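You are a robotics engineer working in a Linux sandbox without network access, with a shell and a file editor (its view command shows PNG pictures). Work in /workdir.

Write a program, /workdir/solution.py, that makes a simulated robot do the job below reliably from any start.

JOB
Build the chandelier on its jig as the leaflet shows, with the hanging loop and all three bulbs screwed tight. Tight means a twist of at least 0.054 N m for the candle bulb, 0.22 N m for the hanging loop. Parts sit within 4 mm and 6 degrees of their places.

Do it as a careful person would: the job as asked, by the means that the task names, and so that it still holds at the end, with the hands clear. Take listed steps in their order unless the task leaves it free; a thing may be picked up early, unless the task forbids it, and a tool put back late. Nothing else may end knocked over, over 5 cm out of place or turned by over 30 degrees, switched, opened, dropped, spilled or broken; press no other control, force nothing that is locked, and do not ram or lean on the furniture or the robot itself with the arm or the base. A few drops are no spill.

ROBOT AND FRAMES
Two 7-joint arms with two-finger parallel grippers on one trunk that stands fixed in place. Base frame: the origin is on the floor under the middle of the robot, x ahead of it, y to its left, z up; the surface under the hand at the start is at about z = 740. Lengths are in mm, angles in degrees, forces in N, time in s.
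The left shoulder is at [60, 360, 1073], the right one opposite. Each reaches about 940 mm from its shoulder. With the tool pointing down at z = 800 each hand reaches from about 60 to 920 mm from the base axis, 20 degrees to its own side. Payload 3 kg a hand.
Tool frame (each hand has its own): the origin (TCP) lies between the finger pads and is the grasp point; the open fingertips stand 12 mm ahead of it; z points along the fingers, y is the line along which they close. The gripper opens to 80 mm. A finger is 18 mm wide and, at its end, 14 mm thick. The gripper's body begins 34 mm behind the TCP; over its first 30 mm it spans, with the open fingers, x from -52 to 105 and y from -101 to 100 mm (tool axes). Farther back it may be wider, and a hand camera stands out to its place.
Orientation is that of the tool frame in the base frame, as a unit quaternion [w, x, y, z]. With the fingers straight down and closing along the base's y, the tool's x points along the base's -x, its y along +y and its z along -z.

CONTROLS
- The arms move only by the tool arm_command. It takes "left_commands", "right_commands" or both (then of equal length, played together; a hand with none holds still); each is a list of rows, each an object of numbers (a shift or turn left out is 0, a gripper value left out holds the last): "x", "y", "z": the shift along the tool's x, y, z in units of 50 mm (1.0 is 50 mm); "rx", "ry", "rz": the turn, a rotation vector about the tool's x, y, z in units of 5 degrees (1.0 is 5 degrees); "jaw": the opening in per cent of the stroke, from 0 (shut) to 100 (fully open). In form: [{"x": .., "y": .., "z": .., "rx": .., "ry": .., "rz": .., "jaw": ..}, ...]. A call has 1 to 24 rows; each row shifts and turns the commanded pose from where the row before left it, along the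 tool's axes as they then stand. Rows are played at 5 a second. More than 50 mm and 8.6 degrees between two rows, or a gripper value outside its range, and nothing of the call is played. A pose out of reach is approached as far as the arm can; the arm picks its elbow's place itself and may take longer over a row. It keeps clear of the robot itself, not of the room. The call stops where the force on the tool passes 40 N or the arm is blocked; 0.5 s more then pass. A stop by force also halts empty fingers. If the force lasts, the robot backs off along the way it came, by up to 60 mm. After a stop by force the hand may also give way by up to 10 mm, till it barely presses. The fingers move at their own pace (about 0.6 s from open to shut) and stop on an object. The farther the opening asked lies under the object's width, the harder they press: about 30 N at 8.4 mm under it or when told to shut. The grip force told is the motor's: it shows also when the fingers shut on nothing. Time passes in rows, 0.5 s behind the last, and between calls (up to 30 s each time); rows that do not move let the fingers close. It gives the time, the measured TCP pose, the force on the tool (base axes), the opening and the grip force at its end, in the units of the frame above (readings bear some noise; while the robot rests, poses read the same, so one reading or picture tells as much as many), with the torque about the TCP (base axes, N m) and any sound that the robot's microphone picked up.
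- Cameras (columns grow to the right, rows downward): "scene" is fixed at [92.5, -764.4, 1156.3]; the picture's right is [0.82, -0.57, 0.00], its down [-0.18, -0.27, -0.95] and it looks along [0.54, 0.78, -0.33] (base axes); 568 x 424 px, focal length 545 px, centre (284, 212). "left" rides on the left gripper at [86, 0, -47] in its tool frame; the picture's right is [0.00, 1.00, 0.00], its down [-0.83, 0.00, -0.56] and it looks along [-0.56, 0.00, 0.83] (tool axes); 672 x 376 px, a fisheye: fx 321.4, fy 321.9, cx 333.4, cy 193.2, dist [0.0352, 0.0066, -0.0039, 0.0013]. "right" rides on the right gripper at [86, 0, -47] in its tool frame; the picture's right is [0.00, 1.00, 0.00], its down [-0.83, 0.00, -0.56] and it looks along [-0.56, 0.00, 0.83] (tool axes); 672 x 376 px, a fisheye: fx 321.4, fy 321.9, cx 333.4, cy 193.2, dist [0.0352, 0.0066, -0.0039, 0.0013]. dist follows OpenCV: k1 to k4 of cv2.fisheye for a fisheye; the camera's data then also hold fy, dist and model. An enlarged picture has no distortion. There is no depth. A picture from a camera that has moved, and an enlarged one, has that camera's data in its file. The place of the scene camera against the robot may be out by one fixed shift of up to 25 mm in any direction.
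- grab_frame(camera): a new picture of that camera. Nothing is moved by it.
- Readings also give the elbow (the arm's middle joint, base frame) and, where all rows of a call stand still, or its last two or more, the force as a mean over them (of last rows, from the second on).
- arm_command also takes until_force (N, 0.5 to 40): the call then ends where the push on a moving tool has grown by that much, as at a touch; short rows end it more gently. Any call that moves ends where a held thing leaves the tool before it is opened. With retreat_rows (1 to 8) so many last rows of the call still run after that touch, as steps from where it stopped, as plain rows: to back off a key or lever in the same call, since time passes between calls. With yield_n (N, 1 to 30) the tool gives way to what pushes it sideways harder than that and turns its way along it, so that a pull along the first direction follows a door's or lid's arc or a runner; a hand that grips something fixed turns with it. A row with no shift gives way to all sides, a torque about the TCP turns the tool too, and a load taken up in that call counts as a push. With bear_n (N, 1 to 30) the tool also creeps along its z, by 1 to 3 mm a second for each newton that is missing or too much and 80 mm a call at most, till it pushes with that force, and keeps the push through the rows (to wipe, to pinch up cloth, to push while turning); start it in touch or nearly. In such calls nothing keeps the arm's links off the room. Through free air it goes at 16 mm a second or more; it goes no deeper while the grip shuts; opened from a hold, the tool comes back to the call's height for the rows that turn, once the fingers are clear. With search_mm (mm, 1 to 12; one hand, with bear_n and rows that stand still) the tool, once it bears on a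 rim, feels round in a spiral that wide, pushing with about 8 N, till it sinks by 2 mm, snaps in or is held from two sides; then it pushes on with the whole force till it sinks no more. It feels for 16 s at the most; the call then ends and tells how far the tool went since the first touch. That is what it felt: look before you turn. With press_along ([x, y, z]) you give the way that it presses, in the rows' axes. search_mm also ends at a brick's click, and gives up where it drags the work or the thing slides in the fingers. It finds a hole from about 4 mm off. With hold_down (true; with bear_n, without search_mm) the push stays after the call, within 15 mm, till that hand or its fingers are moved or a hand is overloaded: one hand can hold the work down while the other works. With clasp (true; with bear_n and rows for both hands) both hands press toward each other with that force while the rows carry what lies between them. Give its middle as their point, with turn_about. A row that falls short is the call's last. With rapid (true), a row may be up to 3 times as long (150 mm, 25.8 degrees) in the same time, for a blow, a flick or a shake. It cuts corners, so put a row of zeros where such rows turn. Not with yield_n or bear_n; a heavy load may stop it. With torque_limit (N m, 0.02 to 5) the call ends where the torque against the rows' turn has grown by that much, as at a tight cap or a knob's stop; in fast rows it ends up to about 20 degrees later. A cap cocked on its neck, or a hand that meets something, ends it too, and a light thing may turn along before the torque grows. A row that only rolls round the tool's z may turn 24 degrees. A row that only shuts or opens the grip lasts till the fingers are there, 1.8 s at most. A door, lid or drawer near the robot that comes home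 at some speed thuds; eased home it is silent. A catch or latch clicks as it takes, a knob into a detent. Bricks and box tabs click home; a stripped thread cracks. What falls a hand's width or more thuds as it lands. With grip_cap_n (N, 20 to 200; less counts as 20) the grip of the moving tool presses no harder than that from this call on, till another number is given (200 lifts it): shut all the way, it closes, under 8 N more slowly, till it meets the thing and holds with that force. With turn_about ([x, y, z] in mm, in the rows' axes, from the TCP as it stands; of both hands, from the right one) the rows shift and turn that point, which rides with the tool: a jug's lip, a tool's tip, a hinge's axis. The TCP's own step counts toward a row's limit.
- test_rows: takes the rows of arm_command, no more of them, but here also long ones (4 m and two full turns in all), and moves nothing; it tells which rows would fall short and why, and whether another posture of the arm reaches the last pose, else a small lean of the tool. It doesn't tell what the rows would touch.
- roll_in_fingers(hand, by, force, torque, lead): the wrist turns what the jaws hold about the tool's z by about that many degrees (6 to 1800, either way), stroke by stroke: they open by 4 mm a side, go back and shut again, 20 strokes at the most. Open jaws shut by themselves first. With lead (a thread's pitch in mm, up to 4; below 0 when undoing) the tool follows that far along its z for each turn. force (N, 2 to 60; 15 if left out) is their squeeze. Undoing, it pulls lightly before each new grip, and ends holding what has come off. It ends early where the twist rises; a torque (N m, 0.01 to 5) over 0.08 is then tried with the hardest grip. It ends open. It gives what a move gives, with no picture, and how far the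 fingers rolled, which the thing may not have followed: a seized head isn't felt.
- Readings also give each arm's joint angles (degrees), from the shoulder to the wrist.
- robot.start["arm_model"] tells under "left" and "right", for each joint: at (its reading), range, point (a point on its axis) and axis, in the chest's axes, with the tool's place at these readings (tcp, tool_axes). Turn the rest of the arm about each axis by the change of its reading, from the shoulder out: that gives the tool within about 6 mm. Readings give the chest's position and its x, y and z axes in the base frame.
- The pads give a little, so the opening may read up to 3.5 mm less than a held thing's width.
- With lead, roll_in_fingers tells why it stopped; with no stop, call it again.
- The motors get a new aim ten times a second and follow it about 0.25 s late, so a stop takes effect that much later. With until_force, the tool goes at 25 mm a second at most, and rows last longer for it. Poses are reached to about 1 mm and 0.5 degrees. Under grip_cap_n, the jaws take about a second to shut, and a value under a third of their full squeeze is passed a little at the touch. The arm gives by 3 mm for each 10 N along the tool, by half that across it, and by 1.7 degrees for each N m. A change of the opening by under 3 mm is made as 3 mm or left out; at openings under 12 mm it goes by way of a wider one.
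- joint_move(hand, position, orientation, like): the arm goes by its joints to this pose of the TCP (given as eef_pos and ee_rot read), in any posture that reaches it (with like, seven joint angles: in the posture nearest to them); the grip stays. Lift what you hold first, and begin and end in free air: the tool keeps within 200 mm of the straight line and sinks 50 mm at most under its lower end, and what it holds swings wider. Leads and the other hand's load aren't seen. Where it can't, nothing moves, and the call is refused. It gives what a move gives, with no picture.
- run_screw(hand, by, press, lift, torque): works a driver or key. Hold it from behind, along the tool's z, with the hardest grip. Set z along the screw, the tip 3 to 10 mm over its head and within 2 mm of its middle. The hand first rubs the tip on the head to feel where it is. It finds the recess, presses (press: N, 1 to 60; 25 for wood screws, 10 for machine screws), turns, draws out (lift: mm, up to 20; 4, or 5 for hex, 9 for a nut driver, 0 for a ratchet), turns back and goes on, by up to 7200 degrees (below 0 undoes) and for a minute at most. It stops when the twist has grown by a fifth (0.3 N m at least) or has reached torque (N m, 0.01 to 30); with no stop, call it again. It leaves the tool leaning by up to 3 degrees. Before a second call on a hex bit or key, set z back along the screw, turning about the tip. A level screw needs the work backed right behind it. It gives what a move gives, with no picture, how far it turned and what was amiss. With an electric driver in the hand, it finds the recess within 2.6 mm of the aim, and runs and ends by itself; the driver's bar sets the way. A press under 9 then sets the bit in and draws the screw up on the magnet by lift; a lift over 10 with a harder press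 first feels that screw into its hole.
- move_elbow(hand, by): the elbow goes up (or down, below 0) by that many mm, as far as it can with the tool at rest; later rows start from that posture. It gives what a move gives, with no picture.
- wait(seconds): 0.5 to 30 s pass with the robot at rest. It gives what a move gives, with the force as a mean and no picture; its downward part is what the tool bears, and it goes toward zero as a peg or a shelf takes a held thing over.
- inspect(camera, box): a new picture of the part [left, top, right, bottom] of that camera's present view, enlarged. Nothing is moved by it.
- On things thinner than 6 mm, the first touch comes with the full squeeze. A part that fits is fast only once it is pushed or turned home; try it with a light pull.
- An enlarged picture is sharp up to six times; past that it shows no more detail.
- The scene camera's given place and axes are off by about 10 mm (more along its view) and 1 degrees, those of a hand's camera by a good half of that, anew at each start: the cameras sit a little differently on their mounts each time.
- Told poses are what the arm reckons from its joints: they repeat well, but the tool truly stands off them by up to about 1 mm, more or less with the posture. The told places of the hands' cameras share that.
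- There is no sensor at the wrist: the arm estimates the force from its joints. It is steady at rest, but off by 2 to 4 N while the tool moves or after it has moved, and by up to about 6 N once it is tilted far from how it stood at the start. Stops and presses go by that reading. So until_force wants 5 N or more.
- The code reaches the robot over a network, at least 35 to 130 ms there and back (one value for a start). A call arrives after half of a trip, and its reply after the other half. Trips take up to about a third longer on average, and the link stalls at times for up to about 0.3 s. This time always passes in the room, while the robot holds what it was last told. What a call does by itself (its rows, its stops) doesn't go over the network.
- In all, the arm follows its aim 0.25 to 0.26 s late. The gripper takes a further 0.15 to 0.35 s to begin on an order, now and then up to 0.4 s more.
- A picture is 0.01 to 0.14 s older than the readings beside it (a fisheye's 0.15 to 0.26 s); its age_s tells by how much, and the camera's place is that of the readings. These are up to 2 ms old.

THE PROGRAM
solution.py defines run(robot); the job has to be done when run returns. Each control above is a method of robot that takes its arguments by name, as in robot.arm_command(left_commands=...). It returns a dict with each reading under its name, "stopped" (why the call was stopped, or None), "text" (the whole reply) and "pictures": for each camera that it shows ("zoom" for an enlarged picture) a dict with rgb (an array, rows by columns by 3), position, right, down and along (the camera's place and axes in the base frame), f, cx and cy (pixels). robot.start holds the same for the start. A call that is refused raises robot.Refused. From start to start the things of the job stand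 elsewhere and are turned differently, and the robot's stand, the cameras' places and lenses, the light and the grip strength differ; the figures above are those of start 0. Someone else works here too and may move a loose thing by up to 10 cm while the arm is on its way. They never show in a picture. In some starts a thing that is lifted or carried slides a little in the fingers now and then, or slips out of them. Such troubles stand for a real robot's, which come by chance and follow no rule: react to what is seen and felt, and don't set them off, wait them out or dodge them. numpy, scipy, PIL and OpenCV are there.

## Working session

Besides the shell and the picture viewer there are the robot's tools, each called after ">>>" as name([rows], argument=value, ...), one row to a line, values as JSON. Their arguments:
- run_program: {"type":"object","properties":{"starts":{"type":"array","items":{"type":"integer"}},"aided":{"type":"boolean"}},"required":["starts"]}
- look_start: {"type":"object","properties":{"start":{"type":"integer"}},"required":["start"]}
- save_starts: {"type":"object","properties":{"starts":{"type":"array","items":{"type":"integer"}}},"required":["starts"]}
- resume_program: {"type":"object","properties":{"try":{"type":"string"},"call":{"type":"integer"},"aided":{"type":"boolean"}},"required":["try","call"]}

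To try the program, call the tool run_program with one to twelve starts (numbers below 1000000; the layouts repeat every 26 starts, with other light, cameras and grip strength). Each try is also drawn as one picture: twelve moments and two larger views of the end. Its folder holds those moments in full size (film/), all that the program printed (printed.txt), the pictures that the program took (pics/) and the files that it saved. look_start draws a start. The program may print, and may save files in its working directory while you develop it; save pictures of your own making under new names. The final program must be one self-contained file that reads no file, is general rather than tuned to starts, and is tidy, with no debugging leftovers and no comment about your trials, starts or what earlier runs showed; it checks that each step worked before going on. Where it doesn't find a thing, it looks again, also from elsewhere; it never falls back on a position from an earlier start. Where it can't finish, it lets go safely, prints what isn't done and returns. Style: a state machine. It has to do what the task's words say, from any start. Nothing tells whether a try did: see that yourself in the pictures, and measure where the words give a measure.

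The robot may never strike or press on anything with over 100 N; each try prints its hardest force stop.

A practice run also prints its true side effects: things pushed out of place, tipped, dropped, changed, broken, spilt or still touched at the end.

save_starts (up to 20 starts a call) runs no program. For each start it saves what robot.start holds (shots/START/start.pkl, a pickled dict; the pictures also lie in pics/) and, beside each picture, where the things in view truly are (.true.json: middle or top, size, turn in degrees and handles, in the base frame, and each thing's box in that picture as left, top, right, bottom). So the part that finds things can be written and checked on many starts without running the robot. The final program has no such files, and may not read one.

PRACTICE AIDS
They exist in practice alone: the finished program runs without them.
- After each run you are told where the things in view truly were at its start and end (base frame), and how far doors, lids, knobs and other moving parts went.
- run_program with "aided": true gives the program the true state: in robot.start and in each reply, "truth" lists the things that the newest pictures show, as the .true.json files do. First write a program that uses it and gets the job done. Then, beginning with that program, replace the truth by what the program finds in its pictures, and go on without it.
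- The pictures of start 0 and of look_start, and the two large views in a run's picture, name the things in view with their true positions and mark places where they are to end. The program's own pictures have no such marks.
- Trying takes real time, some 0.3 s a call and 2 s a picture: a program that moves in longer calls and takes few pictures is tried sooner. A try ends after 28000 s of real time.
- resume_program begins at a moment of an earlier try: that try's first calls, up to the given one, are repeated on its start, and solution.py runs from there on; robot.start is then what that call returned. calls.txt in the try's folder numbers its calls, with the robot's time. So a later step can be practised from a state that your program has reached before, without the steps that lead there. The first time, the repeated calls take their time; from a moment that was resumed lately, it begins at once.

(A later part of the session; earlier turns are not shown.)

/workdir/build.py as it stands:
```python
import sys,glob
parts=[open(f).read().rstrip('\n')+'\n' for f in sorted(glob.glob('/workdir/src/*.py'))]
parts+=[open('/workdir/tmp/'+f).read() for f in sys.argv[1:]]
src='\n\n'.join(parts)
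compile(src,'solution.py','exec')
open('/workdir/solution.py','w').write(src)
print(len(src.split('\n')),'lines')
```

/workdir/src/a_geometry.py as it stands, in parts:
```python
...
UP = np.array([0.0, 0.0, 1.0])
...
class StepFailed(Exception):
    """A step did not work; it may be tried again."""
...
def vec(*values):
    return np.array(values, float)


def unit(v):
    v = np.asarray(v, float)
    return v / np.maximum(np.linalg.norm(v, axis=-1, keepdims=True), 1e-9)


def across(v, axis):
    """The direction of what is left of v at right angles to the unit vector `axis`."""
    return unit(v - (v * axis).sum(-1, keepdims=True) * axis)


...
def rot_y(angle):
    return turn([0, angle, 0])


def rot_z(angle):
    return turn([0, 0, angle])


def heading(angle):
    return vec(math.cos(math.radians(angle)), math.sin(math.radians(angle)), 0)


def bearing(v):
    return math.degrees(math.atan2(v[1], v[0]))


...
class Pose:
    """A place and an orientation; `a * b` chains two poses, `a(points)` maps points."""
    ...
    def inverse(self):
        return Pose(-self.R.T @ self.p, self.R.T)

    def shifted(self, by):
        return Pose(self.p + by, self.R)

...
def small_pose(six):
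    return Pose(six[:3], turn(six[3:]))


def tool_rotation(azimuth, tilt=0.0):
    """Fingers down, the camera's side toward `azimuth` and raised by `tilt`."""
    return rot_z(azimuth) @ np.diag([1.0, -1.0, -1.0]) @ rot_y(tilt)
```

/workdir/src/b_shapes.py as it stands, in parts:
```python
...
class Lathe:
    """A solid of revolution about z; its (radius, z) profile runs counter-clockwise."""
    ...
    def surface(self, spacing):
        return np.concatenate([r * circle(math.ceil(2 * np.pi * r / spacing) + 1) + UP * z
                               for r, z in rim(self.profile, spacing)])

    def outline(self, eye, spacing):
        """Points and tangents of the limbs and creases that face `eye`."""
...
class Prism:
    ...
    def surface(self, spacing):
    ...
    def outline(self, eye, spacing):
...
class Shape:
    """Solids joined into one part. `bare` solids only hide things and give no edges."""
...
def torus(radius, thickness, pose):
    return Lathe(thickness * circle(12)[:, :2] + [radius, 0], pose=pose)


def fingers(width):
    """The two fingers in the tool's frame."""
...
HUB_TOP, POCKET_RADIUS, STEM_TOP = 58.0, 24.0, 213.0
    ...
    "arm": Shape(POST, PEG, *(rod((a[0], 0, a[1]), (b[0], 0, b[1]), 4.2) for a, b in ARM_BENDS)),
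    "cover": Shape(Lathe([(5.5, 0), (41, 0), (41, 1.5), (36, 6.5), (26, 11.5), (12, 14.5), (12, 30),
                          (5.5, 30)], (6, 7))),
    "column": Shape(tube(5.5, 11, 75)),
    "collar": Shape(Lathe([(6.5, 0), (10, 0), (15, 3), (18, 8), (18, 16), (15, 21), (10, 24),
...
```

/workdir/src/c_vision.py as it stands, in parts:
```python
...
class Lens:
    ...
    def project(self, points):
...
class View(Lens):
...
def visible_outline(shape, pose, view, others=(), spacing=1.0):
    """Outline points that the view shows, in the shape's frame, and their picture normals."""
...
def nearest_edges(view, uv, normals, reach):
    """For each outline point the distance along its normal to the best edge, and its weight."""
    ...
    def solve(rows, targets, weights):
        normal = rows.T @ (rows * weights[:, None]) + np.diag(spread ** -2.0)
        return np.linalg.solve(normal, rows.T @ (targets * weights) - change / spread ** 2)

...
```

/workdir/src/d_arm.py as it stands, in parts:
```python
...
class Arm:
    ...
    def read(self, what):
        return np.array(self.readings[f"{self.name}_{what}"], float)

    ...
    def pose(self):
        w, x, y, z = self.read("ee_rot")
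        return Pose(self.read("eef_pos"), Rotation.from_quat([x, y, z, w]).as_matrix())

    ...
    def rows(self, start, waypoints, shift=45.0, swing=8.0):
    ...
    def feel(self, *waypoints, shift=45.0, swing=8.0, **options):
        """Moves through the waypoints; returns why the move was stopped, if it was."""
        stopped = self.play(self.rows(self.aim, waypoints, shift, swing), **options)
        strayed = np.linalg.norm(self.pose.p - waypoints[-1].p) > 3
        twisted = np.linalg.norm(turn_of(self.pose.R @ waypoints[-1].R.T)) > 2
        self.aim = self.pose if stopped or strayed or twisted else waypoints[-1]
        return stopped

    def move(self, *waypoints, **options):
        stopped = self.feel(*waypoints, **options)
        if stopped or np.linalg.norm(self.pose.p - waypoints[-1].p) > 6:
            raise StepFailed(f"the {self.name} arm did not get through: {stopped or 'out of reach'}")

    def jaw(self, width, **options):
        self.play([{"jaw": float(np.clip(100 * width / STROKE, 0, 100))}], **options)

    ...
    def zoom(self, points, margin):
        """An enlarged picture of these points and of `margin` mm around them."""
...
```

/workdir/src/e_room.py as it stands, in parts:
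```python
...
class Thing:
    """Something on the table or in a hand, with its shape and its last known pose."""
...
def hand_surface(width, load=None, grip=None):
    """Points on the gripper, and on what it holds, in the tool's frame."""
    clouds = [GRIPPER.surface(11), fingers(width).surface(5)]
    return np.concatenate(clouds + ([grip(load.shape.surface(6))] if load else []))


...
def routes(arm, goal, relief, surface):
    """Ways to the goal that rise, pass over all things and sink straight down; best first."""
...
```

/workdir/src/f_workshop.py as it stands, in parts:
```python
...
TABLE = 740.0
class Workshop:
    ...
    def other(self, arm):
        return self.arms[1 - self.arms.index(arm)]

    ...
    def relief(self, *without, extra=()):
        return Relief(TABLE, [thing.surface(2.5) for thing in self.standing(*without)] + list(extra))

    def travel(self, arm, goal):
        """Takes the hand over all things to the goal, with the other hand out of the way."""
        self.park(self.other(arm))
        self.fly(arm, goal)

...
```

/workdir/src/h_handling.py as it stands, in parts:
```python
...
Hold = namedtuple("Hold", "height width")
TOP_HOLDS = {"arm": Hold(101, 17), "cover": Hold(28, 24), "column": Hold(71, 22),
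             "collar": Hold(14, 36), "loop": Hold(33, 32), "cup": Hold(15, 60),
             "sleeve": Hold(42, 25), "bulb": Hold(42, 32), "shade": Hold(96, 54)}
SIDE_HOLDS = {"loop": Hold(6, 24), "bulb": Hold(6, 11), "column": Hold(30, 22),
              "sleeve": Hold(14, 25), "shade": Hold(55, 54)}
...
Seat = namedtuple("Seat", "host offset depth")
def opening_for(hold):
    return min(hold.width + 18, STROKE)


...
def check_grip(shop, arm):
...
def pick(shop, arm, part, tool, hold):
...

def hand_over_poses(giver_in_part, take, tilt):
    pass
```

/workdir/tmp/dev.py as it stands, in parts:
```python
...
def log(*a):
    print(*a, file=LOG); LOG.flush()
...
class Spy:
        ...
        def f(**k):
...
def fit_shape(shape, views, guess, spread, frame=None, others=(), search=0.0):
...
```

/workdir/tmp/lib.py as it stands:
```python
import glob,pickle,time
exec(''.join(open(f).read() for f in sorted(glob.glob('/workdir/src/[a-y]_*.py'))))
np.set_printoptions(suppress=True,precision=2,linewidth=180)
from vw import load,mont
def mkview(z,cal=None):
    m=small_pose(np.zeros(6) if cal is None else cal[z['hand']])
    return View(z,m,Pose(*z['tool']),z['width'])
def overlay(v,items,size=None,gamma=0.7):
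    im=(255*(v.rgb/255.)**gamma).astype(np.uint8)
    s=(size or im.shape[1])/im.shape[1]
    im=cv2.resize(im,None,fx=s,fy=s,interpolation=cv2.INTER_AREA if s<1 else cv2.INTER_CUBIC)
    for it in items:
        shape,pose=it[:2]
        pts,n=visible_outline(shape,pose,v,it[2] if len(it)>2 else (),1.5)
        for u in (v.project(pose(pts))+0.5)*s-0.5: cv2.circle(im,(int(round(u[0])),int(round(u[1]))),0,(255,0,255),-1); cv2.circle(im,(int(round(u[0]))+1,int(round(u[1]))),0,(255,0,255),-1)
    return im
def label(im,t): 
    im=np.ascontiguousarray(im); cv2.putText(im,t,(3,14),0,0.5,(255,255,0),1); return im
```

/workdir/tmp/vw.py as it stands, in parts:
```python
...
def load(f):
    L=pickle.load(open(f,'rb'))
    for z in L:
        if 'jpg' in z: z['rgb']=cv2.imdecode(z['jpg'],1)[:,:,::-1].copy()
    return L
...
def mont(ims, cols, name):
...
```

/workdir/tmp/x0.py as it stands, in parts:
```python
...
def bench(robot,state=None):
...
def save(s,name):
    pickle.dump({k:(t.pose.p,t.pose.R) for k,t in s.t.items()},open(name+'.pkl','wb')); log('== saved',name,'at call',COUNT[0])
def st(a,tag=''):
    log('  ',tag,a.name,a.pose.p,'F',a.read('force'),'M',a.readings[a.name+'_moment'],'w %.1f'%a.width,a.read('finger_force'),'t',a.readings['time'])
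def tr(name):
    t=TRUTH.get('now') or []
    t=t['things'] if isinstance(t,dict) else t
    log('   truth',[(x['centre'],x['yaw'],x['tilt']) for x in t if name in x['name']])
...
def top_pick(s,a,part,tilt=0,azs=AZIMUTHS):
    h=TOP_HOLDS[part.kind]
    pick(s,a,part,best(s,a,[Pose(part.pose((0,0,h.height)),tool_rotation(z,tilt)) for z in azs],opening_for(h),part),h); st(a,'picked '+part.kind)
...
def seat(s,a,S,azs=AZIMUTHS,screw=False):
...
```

View /workdir/tmp/a.png

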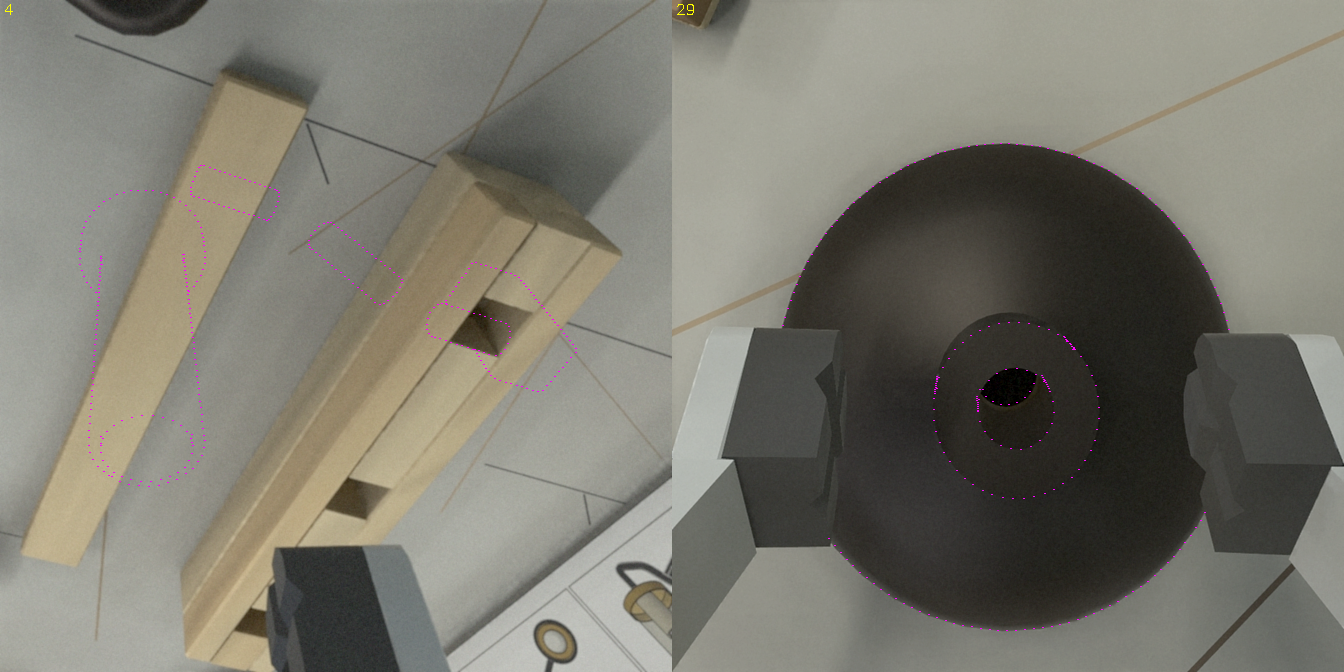

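```bash
cd /workdir; cat > tmp/x3.py <<'E'
def experiment(robot):
    s=bench(robot,'012_start0/a.pkl'); L,R=s.arms; t=s.t; hub=s.hub
    R.parked=True
    top_pick(s,L,t['arm2'],0,[90]); check_grip(s,L); tr('arm')
E
python3 build.py dev.py x0.py x3.py; sed -n 84,90p runs/012_start0/calls.txt
```

```text
1044 lines
84 127.9 s arm_command
85 128.1 s test_rows
86 133.5 s arm_command
87 134.7 s arm_command
88 134.9 s test_rows
89 138.7 s arm_command
90 138.9 s inspect
```

>>> resume_program(try="012_start0", call=90, aided=true)

```text
start 0: the program ran to its end; ended at 148 s after 9 calls; force stops 0; side effects: lamp arm2 is still touched; picture: runs/015_start0/film.png
truly, at the start (base frame, mm): chandelier arm middle [617.0, 260.0, 803.0], turned -180.0 degrees; brass cup middle [712.0, 140.0, 747.0], turned 62.0 degrees; candle sleeve middle [559.0, 208.0, 765.0], turned 173.0 degrees; glass shade middle [758.0, 26.0, 795.0], turned 4.0 degrees; chandelier arm middle [617.0, 330.0, 803.0], turned -180.0 degrees; brass cup middle [594.0, 505.0, 747.0], turned -76.0 degrees; candle sleeve middle [411.0, -19.0, 765.0], turned 6.0 degrees; glass shade middle [484.0, -97.0, 795.0], turned -119.0 degrees; chandelier arm middle [617.0, 400.0, 803.0], turned -180.0 degrees; brass cup middle [416.0, 482.0, 747.0], turned 149.0 degrees; candle sleeve middle [477.0, 330.0, 765.0], turned 36.0 degrees; glass shade middle [450.0, -208.0, 795.0], turned 84.0 degrees; hub cover middle [676.0, -363.0, 755.0], turned -179.0 degrees; stem column middle [374.0, -183.0, 777.0], turned -20.0 degrees; brass collar middle [614.0, -80.0, 752.0], turned 87.0 degrees; candle bulb middle [419.0, 96.0, 756.0], turned -26.0 degrees
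truly, at the end (base frame, mm): chandelier arm middle [638.0, 49.0, 818.0], turned 0.0 degrees; brass cup middle [712.0, 140.0, 747.0], turned 62.0 degrees; candle sleeve middle [559.0, 208.0, 765.0], turned 173.0 degrees; glass shade middle [758.0, 26.0, 795.0], turned 4.0 degrees; chandelier arm middle [521.0, 117.0, 818.0], turned 120.0 degrees; brass cup middle [594.0, 505.0, 747.0], turned -76.0 degrees; candle sleeve middle [411.0, -19.0, 765.0], turned 6.0 degrees; glass shade middle [401.0, -400.0, 795.0], turned 71.0 degrees; chandelier arm middle [615.0, 400.0, 838.0], turned -180.0 degrees; brass cup middle [416.0, 482.0, 747.0], turned 149.0 degrees; candle sleeve middle [477.0, 330.0, 765.0], turned 36.0 degrees; glass shade middle [450.0, -208.0, 795.0], turned 84.0 degrees; hub cover middle [676.0, -363.0, 755.0], turned -179.0 degrees; stem column middle [374.0, -183.0, 777.0], turned -20.0 degrees; brass collar middle [614.0, -80.0, 752.0], turned 87.0 degrees; candle bulb middle [419.0, 96.0, 756.0], turned -26.0 degrees
```

```bash
cd /workdir/runs/015_start0; cat dev.txt | cut -c1-200; tail -2 calls_dev.txt | cut -c1-200
```

```text
   best 0 1.6180738067185119 feasible 1
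   fit arm [4] at [567.6 399.  747.2] d [-0.4 -1.  -0.3] r [-0.  -0.   0.4] score 0.57
   picked arm left [567.1 399.2 883.8] F [-0.4  0.3 -1.5] M [0.05, 0.11, -0.25] w 17.4 30.1 t 148.1
   fit arm [9] at [566.3 398.6 782.8] d [-0.7 -0.7  0.2] r [-0.4 -0.3 -0.1] score 0.65
   truth [([638.0, 49.0, 818.0], 0.0, 1), ([521.0, 117.0, 818.0], 120.0, 1), ([615.0, 400.0, 838.0], -180.0, 0)]
8 148.1 arm_command {'left_commands': 3} p [567.1 399.2 883.8] F [-0.4  0.3 -1.5] M [0.05, 0.11, -0.25] w 17.4 30.1 None | left joints allow a turn about the tool's z of: [150.0, -210.0] 1.1s
9 inspect {'camera': 'left', 'box': [280, 139, 592, 376]}  0.9s
```

```bash
cd /workdir; cat > tmp/x3.py <<'E'
def experiment(robot):
    s=bench(robot,'012_start0/a.pkl'); L,R=s.arms; t=s.t; hub=s.hub
    for k in range(3):
        r=L.feel(L.aim.shifted(UP*12),shift=12); st(L,str(r)[:70]); L.zoom(t['arm2'].surface(8),10); tr('arm')
        if r: break
E
python3 build.py dev.py x0.py x3.py
```

```text
1045 lines
```

>>> resume_program(try="012_start0", call=93, aided=true)

```text
start 0: the program ran to its end; ended at 147 s after 6 calls; force stops 0; side effects: lamp arm2 is still touched; picture: runs/016_start0/film.png
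truly, at the start (base frame, mm): chandelier arm middle [617.0, 260.0, 803.0], turned -180.0 degrees; brass cup middle [712.0, 140.0, 747.0], turned 62.0 degrees; candle sleeve middle [559.0, 208.0, 765.0], turned 173.0 degrees; glass shade middle [758.0, 26.0, 795.0], turned 4.0 degrees; chandelier arm middle [617.0, 330.0, 803.0], turned -180.0 degrees; brass cup middle [594.0, 505.0, 747.0], turned -76.0 degrees; candle sleeve middle [411.0, -19.0, 765.0], turned 6.0 degrees; glass shade middle [484.0, -97.0, 795.0], turned -119.0 degrees; chandelier arm middle [617.0, 400.0, 803.0], turned -180.0 degrees; brass cup middle [416.0, 482.0, 747.0], turned 149.0 degrees; candle sleeve middle [477.0, 330.0, 765.0], turned 36.0 degrees; glass shade middle [450.0, -208.0, 795.0], turned 84.0 degrees; hub cover middle [676.0, -363.0, 755.0], turned -179.0 degrees; stem column middle [374.0, -183.0, 777.0], turned -20.0 degrees; brass collar middle [614.0, -80.0, 752.0], turned 87.0 degrees; candle bulb middle [419.0, 96.0, 756.0], turned -26.0 degrees
truly, at the end (base frame, mm): chandelier arm middle [638.0, 49.0, 818.0], turned 0.0 degrees; brass cup middle [712.0, 140.0, 747.0], turned 62.0 degrees; candle sleeve middle [559.0, 208.0, 765.0], turned 173.0 degrees; glass shade middle [758.0, 26.0, 795.0], turned 4.0 degrees; chandelier arm middle [521.0, 117.0, 818.0], turned 120.0 degrees; brass cup middle [594.0, 505.0, 747.0], turned -76.0 degrees; candle sleeve middle [411.0, -19.0, 765.0], turned 6.0 degrees; glass shade middle [401.0, -400.0, 795.0], turned 71.0 degrees; chandelier arm middle [615.0, 400.0, 838.0], turned -179.0 degrees; brass cup middle [416.0, 482.0, 747.0], turned 149.0 degrees; candle sleeve middle [477.0, 330.0, 765.0], turned 36.0 degrees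; glass shade middle [450.0, -208.0, 795.0], turned 84.0 degrees; hub cover middle [676.0, -363.0, 755.0], turned -179.0 degrees; stem column middle [374.0, -183.0, 777.0], turned -20.0 degrees; brass collar middle [614.0, -80.0, 752.0], turned 87.0 degrees; candle bulb middle [419.0, 96.0, 756.0], turned -26.0 degrees
```

```bash
cd /workdir/runs/016_start0; cat dev.txt | cut -c1-200
```

```text
   None left [567.6 398.2 860.3] F [ 2.4  0.9 -3.1] M [0.09, 0.07, -0.17] w 17.1 29.6 t 144.3
   truth [([638.0, 49.0, 818.0], 0.0, 1), ([521.0, 117.0, 818.0], 120.0, 1), ([616.0, 399.0, 815.0], -180.0, 1)]
   None left [566.8 398.2 871.9] F [ 1.5  1.3 -1.1] M [-0.02, 0.25, -0.02] w 17.1 29.7 t 145.5
   truth [([638.0, 49.0, 818.0], 0.0, 1), ([521.0, 117.0, 818.0], 120.0, 1), ([615.0, 400.0, 826.0], -179.0, 1)]
   None left [566.8 398.7 884.1] F [-1.5  0.7 -2.1] M [-0.03, -0.17, -0.07] w 17.1 29.7 t 146.5
   truth [([638.0, 49.0, 818.0], 0.0, 1), ([521.0, 117.0, 818.0], 120.0, 1), ([615.0, 400.0, 838.0], -179.0, 0)]
```

```bash
cd /workdir/tmp; cat > t3.py <<'E'
from lib import *
from scipy.optimize import minimize
c=pickle.load(open('cal0.pkl','rb'))
L=[z for z in load('../runs/009_start0/log.pkl') if z['name']!='frame']
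print([(i,z['name'],z['hand'][0],round(np.degrees(np.arcsin(z['tool'][1][2,0])))) for i,z in enumerate(L)])
V=[mkview(L[i],c) for i in (0,7)]
def cover(x): return Shape(Lathe([(5.5,0),(41,0),(41,x[0]),(36,x[1]),(26,x[2]),(12,x[3]),(12,30),(5.5,30)],(6,7)))
ims=[]
for x in ([1.5,6.5,11.5,14.5],[2,8,13,16]):
    s=cover(x); f=fit_shape(s,V,Pose((676,-363,739)),[3,3,1,0,0,0]); print(f.pose.p,f.score)
    ims+=[overlay(v,[(s,f.pose)],672,0.5) for v in V]
mont(ims[2:]+[overlay(mkview(L[i],c),[],672,0.5) for i in (21,24)],2,'a.png')
E
python3 t3.py
```

```text
[(0, 'cover', 'r', -35), (1, 'column', 'r', -35), (2, 'shade', 'r', -35), (3, 'collar', 'r', -35), (4, 'hub', 'r', -35), (5, 'hub', 'r', -35), (6, 'stem', 'r', -35), (7, 'cover', 'r', -10), (8, 'bulb', 'r', -10), (9, 'bulb', 'r', 20), (10, 'column', 'r', 25), (11, 'shade', 'r', 25), (12, 'collar', 'r', 25), (13, 'stem', 'r', 25), (14, 'bulb', 'l', -30), (15, 'loop', 'l', -30), (16, 'sleeve', 'l', -30), (17, 'cup', 'l', -30), (18, 'hub', 'l', -30), (19, 'sleeve', 'l', -30), (20, 'bulb', 'l', 20), (21, 'loop', 'l', 20), (22, 'loop', 'l', 25), (23, 'sleeve', 'l', 25), (24, 'loop', 'l', -20), (25, 'bulb', 'l', -20), (26, 'cup', 'l', 10), (27, 'post', 'l', 20)]
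[ 676.32 -363.58  738.57] 0.5618532664704211
[ 676.4  -363.44  738.52] 0.558334227329817
```

View /workdir/tmp/a.png

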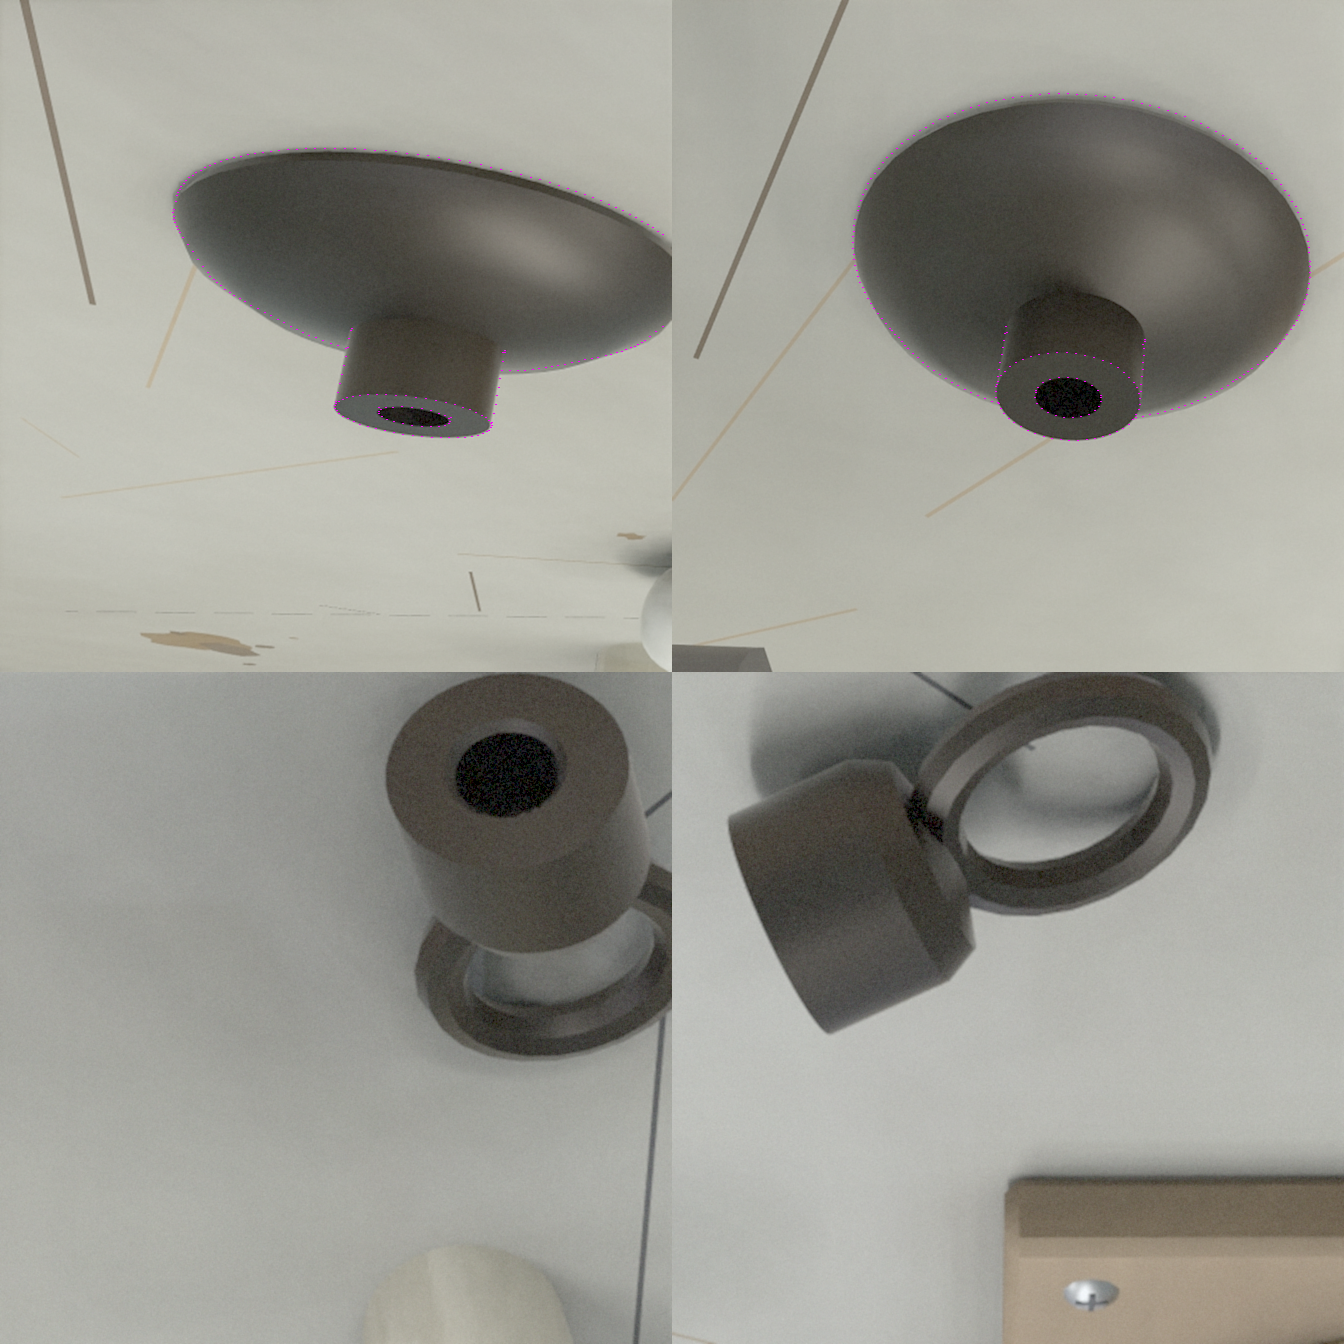

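```bash
cd /workdir/tmp; cat > opt.py <<'E'
from lib import *
def refine(make,x0,groups,steps=6,sx=0.15):
    """groups: list of [views, pose, spread, frame, others]; alternates pose fits and a joint GN step"""
    x=np.array(x0,float)
    for it in range(steps):
        s=make(x); rows=[];gaps=[];ws=[]; n=len(x); G=len(groups); sc=[]
        for gi,g in enumerate(groups):
            f=fit_shape(s,g[0],g[1],g[2],None,g[3] if len(g)>3 else ()); g[1]=f.pose; sc.append(f.score)
            for v in g[0]:
                pts,nr=visible_outline(s,f.pose,v,g[3] if len(g)>3 else (),0.7); uv=v.project(f.pose(pts))
                gap,w=nearest_edges(v,uv,nr,9 if it<steps//2 else 4)
                J=np.zeros((len(uv),n+6*G))
                from scipy.spatial import cKDTree
                for k in range(n):
                    xx=x.copy(); xx[k]+=sx
                    p2,_=make(xx).outline(f.pose.inverse()(v.pose.p),0.1); d,i=cKDTree(p2).query(pts)
                    J[:,k]=((v.project(f.pose(p2[i]))-uv)*nr).sum(1)/sx*(d<0.6)
                for k in range(6):
                    e=np.zeros(6); e[k]=0.01; fr=Pose(f.pose.p); P=fr*small_pose(e)*fr.inverse()*f.pose
                    J[:,n+6*gi+k]=((v.project(P(pts))-uv)*nr).sum(1)/0.01
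                rows.append(J); gaps.append(gap); ws.append(w)
        J,gp,w=map(np.concatenate,(rows,gaps,ws))
        pri=np.r_[np.full(n,1.0),np.concatenate([np.maximum(g[2],1e-3) for g in groups])]**-2.; st=np.zeros(J.shape[1])
        for _ in range(5):
            ww=0.1*w/(1+((gp-J@st)/(3 if it<steps//2 else 1.5))**2)**2; st=np.linalg.solve(J.T@(J*ww[:,None])+np.diag(pri),J.T@(gp*ww))
        x+=st[:n]
        for gi,g in enumerate(groups):
            fr=Pose(g[1].p); g[1]=fr*small_pose(st[n+6*gi:n+6*gi+6])*fr.inverse()*g[1]
    print('x',x,'scores',np.array(sc),[g[1].p for g in groups])
    return x
E
cat > t3.py <<'E'
from opt import *
c=pickle.load(open('cal0.pkl','rb'))
L=[z for z in load('../runs/009_start0/log.pkl') if z['name']!='frame']
V=[mkview(L[i],c) for i in (0,7)]
def cover(x): return Shape(Lathe([(5.5,0),(x[5],0),(x[5],x[0]),(35,x[1]),(24,x[2]),(x[6],16),(x[6],x[3]),(x[4],x[3])],(6,7)))
g=[[[v],Pose((676.3,-363.5,739)),[3,3,1,0,0,0]] for v in V]
x=refine(cover,[2,8.5,13.5,30,5.5,41,12],g)
ims=[overlay(q[0][0],[(cover(x),q[1])],500,0.5) for q in g]
W=[mkview(L[i],c) for i in (21,24,15,22)]
def loop(x): return Shape(Lathe([(x[0],0),(x[1],0),(x[1],x[2]),(x[3],x[4]),(0,x[4]),(0,12),(4.8,12),(4.8,1)],(0,1,2,7)),torus(x[5],x[6],Pose((0,0,x[7]),rot_y(90))))
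x0=[5.8,12,16,8,20,13.5,2.8,35]
best=None
for yaw in range(0,360,20):
  for dx in (-12,0,12):
    R=rot_z(yaw)@rot_y(110); p=vec(480+dx,200,752)-R[:,2]*20
    f=fit_shape(loop(x0),W[1:2]+W[:1]+W[2:],Pose(p,R),[10,10,2,5,5,15],Pose(p+R[:,2]*20),search=20)
    if best is None or f.score>best.score: best=f
print(best.score,best.pose.p,best.pose.R)
g=[[W,best.pose,[3,3,3,5,5,5]]]
x=refine(loop,x0,g,8); print(g[0][1].R, g[0][1](loop(x).surface(1))[:,2].min())
ims+=[overlay(v,[(loop(x),g[0][1])],500,0.5) for v in W]
mont(ims,3,'a.png')
E
python3 t3.py
```

```text
x [ 1.4   8.25 13.65 28.96  5.44 40.4  11.77] scores [0.74 0.66] [array([ 674.22, -368.08,  740.94]), array([ 676.02, -364.9 ,  740.73])]
0.23871688458983858 [467.36 202.89 758.39] [[-0.32 -0.35  0.88]
 [-0.12  0.94  0.33]
 [-0.94 -0.   -0.34]]
x [ 6.13 12.25 15.41  6.49 20.48 13.83  2.97 34.84] scores [0.35] [array([467.27, 203.99, 757.95])]
[[-0.3  -0.33  0.89]
 [-0.09  0.94  0.32]
 [-0.95  0.02 -0.32]] 739.632566619011
```

View /workdir/tmp/a.png

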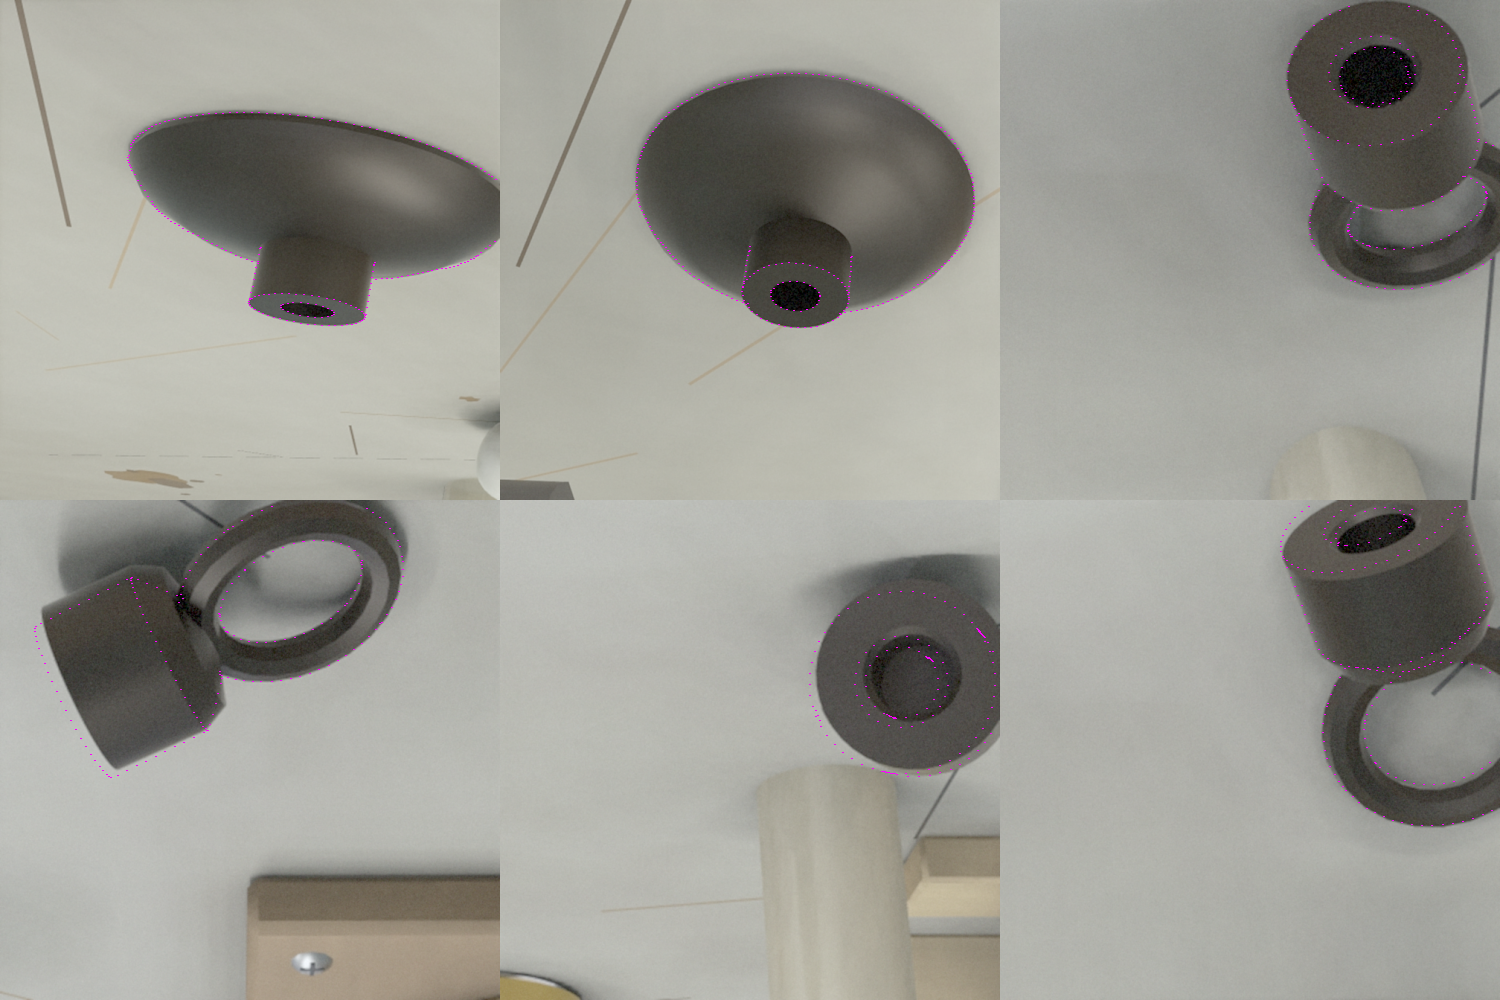

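```bash
cd /workdir/tmp; cat > t3.py <<'E'
from opt import *
c=pickle.load(open('cal0.pkl','rb'))
L=[z for z in load('../runs/009_start0/log.pkl') if z['name']!='frame']
W=[mkview(L[i],c) for i in (21,24,15,22)]
def loop(x): return Shape(Lathe([(x[0],0),(x[1],0),(x[1],x[2]),(x[3],x[4]),(0,x[4]),(0,12),(4.8,12),(4.8,1)],(0,1)),torus(x[5],x[6],Pose((0,0,x[7]),rot_y(90))))
x0=[6,12,16,8,20,13.8,3,33.8]
R=Rotation.from_matrix([[-0.3,-0.33,0.89],[-0.09,0.94,0.32],[-0.95,0.02,-0.32]]).as_matrix()
g=[[W,Pose(vec(467.27,204,758.2)+R[:,2]*1.2,R),[3,3,3,5,5,5]]]
x=refine(loop,x0,g,10); print(g[0][1].R, g[0][1](loop(x).surface(1))[:,2].min())
ims=[overlay(v,[(loop(x),g[0][1])],450,0.5) for v in W]
mont(ims,4,'a.png')
E
python3 t3.py
```

```text
x [ 5.97 12.46 14.34  8.68 19.62 13.9   2.99 32.97] scores [0.43] [array([468.47, 204.56, 756.52])]
[[-0.28 -0.33  0.9 ]
 [-0.09  0.94  0.32]
 [-0.96  0.01 -0.29]] 739.8028383535286
```

View /workdir/tmp/a.png

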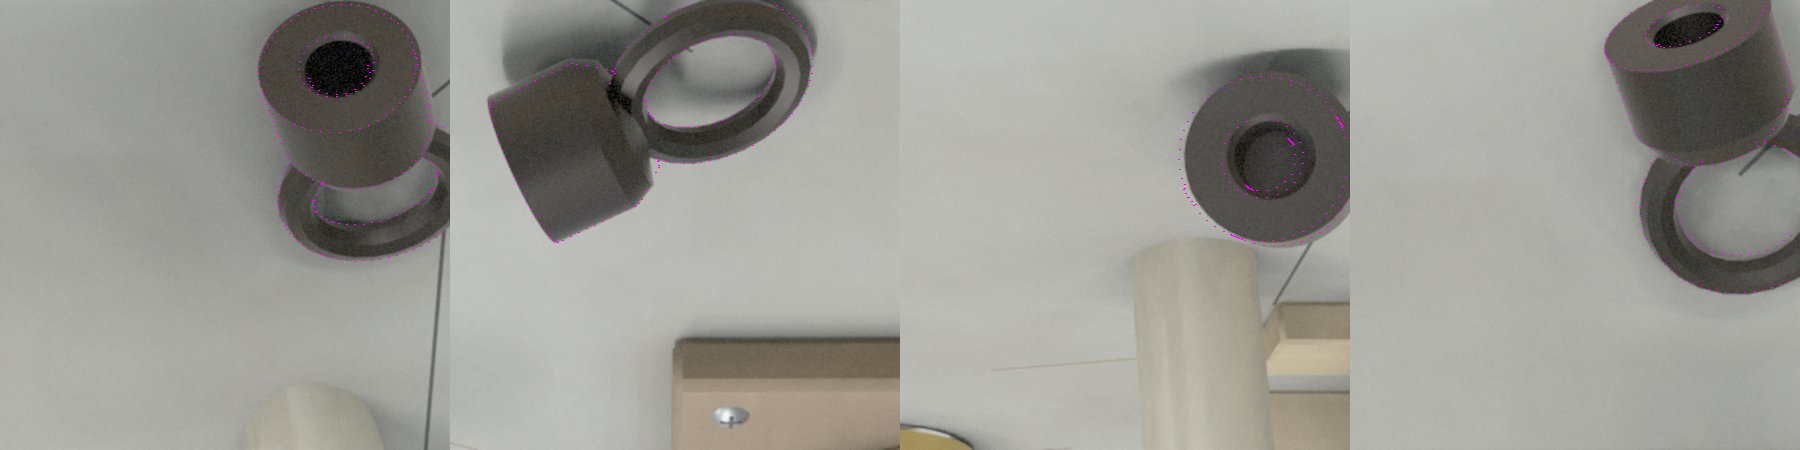

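```bash
cd /workdir; python3 - <<'E'
s=open('src/b_shapes.py').read()
a=s.index('    "cover":'); b=s.index('    "column":')
s=s[:a]+'''    "cover": Shape(Lathe([(5.5, 0), (41, 0), (41, 1.7), (35, 8.4), (24, 13.9), (12, 16.4), (12, 30),
                          (5.5, 30)], (6, 7))),
'''+s[b:]
a=s.index('    "loop":'); b=s.index('    "cup":')
s=s[:a]+'''    "loop": Shape(Lathe([(6, 0), (12.5, 0), (12.5, 14.5), (9.5, 18.2), (0, 18.2), (0, 12), (5, 12),
                         (5, 1)], (0, 1)), torus(14, 3, Pose((0, 0, 33), rot_y(90)))),
'''+s[b:]
open('src/b_shapes.py','w').write(s)
s=open('src/h_handling.py').read()
s=s.replace('"cover": Hold(28, 24)','"cover": Hold(33.5, 24)').replace('"loop": Hold(33, 32)','"loop": Hold(33, 34)').replace('"loop": Hold(6, 24)','"loop": Hold(7, 25)')
s=s[:s.index('def hand_over_poses')]+'''def taking_pose(giver, tilt):
    """The other hand's pose, in the giver's frame, that takes the held part by its top."""
    along = -giver.grip.axis
    side = across(UP, along)
    rotation = np.c_[side, np.cross(along, side), along] @ rot_y(tilt)
    return Pose(giver.grip((0, 0, TOP_HOLDS[giver.load.kind].height)), rotation)


def hand_over(shop, giver, tilt, place):
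    taker, part = shop.other(giver), giver.load
    hold = TOP_HOLDS[part.kind]
    taking = taking_pose(giver, tilt)
    down, apart = unit(UP + taking.axis), unit(taking.axis - UP)
    outward = heading(90 * giver.side)
    rotation = np.c_[-UP, outward, np.cross(-UP, outward)] @ np.array([down, apart, np.cross(down, apart)])
    offer = Pose(place, rotation)
    taker.jaw(opening_for(hold))
    shop.travel(giver, offer)
    part.pose = giver.pose * giver.grip
    tool = giver.pose * taking
    back = part.pose.axis
    taker.parked = False
    way = next(routes(taker, tool.shifted(back * 130), shop.relief(), hand_surface(taker.width)))
    taker.move(*way, tool.shifted(back * 60), tool.shifted(back * 60), tool.shifted(back * 60))
    view = taker.zoom(part.surface(8), 10)
    hand = [(fingers(giver.width), giver.pose)]
    part.pose = fit_shape(part.shape, [view], part.pose, [2, 2, 2, 3, 3, 3], giver.pose, hand, 5).pose
    giver.grip = giver.pose.inverse() * part.pose
    tool = giver.pose * taking_pose(giver, tilt)
    taker.move(tool.shifted(back * 35))
    if taker.feel(tool, shift=5, until_force=8):
        raise StepFailed("blocked")
    taker.jaw(0)
    taker.load, taker.grip = part, taker.pose.inverse() * part.pose
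    giver.jaw(giver.width + 16)
    giver.load = giver.grip = None
    giver.move(giver.aim.shifted(-giver.aim.axis * 90), shift=25)
    way = next(routes(giver, Pose((300, shop.hub.pose.p[1] + giver.side * 450, TABLE + 340), tool_rotation(180)),
                      shop.relief(), hand_surface(giver.width)))
    giver.move(*way)
    giver.parked = True
'''
open('src/h_handling.py','w').write(s)
E
cat >> tmp/x0.py <<'E'
def side_pick(s,a,part,tilt=0):
    h=SIDE_HOLDS[part.kind]
    pick(s,a,part,Pose(part.pose((0,0,h.height)),tool_rotation(bearing(-part.pose.axis),tilt)),h); st(a,'picked '+part.kind)
def add_loop(s):
    s.t['loop']=Thing('loop',Pose((468.5,204.6,756.5),Rotation.from_matrix([[-0.28,-0.33,0.9],[-0.09,0.94,0.32],[-0.96,0.01,-0.29]]).as_matrix())); s.things.append(s.t['loop'])
E
cat > tmp/x2.py <<'E'
def experiment(robot):
    s=bench(robot,'012_start0/a.pkl'); L,R=s.arms; t=s.t; hub=s.hub; add_loop(s)
    pocket=lambda ang:Seat(hub,Pose(R=rot_z(ang))*Pose((124,0,23)),20)
    L.load=t['arm2']; L.grip=L.pose.inverse()*Pose((566.3,398.6,782.8),rot_z(180)); L.parked=False; R.parked=True
    seat(s,L,pocket(240)); save(s,'b')
    top_pick(s,R,t['cover'],45); seat(s,R,Seat(hub,Pose((0,0,71)),STEM_TOP-71)); save(s,'c')
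    top_pick(s,R,t['column']); seat(s,R,Seat(hub,Pose((0,0,101)),STEM_TOP-101)); save(s,'d')
    top_pick(s,R,t['collar']); seat(s,R,Seat(hub,Pose((0,0,176)),STEM_TOP-176)); save(s,'e')
    side_pick(s,L,t['loop']); check_grip(s,L); save(s,'f')
    hand_over(s,L,0,(340,30,960)); st(R,'taken'); check_grip(s,R); save(s,'g')
    seat(s,R,Seat(hub,Pose((0,0,200)),STEM_TOP-200),screw=True); save(s,'h')
E
python3 build.py dev.py x0.py x2.py
```

```text
1095 lines
```

>>> resume_program(try="015_start0", call=99, aided=true)

```text
start 0: the program ran to its end; ended at 286 s after 91 calls; force stops 1, the hardest at 74 N; side effects: none; picture: runs/017_start0/film.png
truly, at the start (base frame, mm): chandelier arm middle [617.0, 260.0, 803.0], turned -180.0 degrees; brass cup middle [712.0, 140.0, 747.0], turned 62.0 degrees; candle sleeve middle [559.0, 208.0, 765.0], turned 173.0 degrees; glass shade middle [758.0, 26.0, 795.0], turned 4.0 degrees; chandelier arm middle [617.0, 330.0, 803.0], turned -180.0 degrees; brass cup middle [594.0, 505.0, 747.0], turned -76.0 degrees; candle sleeve middle [411.0, -19.0, 765.0], turned 6.0 degrees; glass shade middle [484.0, -97.0, 795.0], turned -119.0 degrees; chandelier arm middle [617.0, 400.0, 803.0], turned -180.0 degrees; brass cup middle [416.0, 482.0, 747.0], turned 149.0 degrees; candle sleeve middle [477.0, 330.0, 765.0], turned 36.0 degrees; glass shade middle [450.0, -208.0, 795.0], turned 84.0 degrees; hub cover middle [676.0, -363.0, 755.0], turned -179.0 degrees; stem column middle [374.0, -183.0, 777.0], turned -20.0 degrees; brass collar middle [614.0, -80.0, 752.0], turned 87.0 degrees; candle bulb middle [419.0, 96.0, 756.0], turned -26.0 degrees
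truly, at the end (base frame, mm): chandelier arm middle [638.0, 50.0, 818.0], turned 0.0 degrees; brass cup middle [712.0, 140.0, 747.0], turned 62.0 degrees; candle sleeve middle [559.0, 208.0, 765.0], turned 173.0 degrees; glass shade middle [758.0, 26.0, 795.0], turned 4.0 degrees; chandelier arm middle [521.0, 117.0, 818.0], turned 120.0 degrees; brass cup middle [594.0, 505.0, 747.0], turned -76.0 degrees; candle sleeve middle [411.0, -19.0, 765.0], turned 6.0 degrees; glass shade middle [401.0, -400.0, 795.0], turned 71.0 degrees; chandelier arm middle [521.0, -17.0, 818.0], turned -120.0 degrees; brass cup middle [416.0, 482.0, 747.0], turned 149.0 degrees; candle sleeve middle [477.0, 330.0, 765.0], turned 36.0 degrees; glass shade middle [450.0, -208.0, 795.0], turned 84.0 degrees; hub cover middle [560.0, 50.0, 827.0], turned -139.0 degrees; stem column middle [560.0, 50.0, 880.0], turned -40.0 degrees; brass collar middle [560.0, 50.0, 929.0], turned -62.0 degrees; candle bulb middle [419.0, 96.0, 756.0], turned -26.0 degrees
EXC
```

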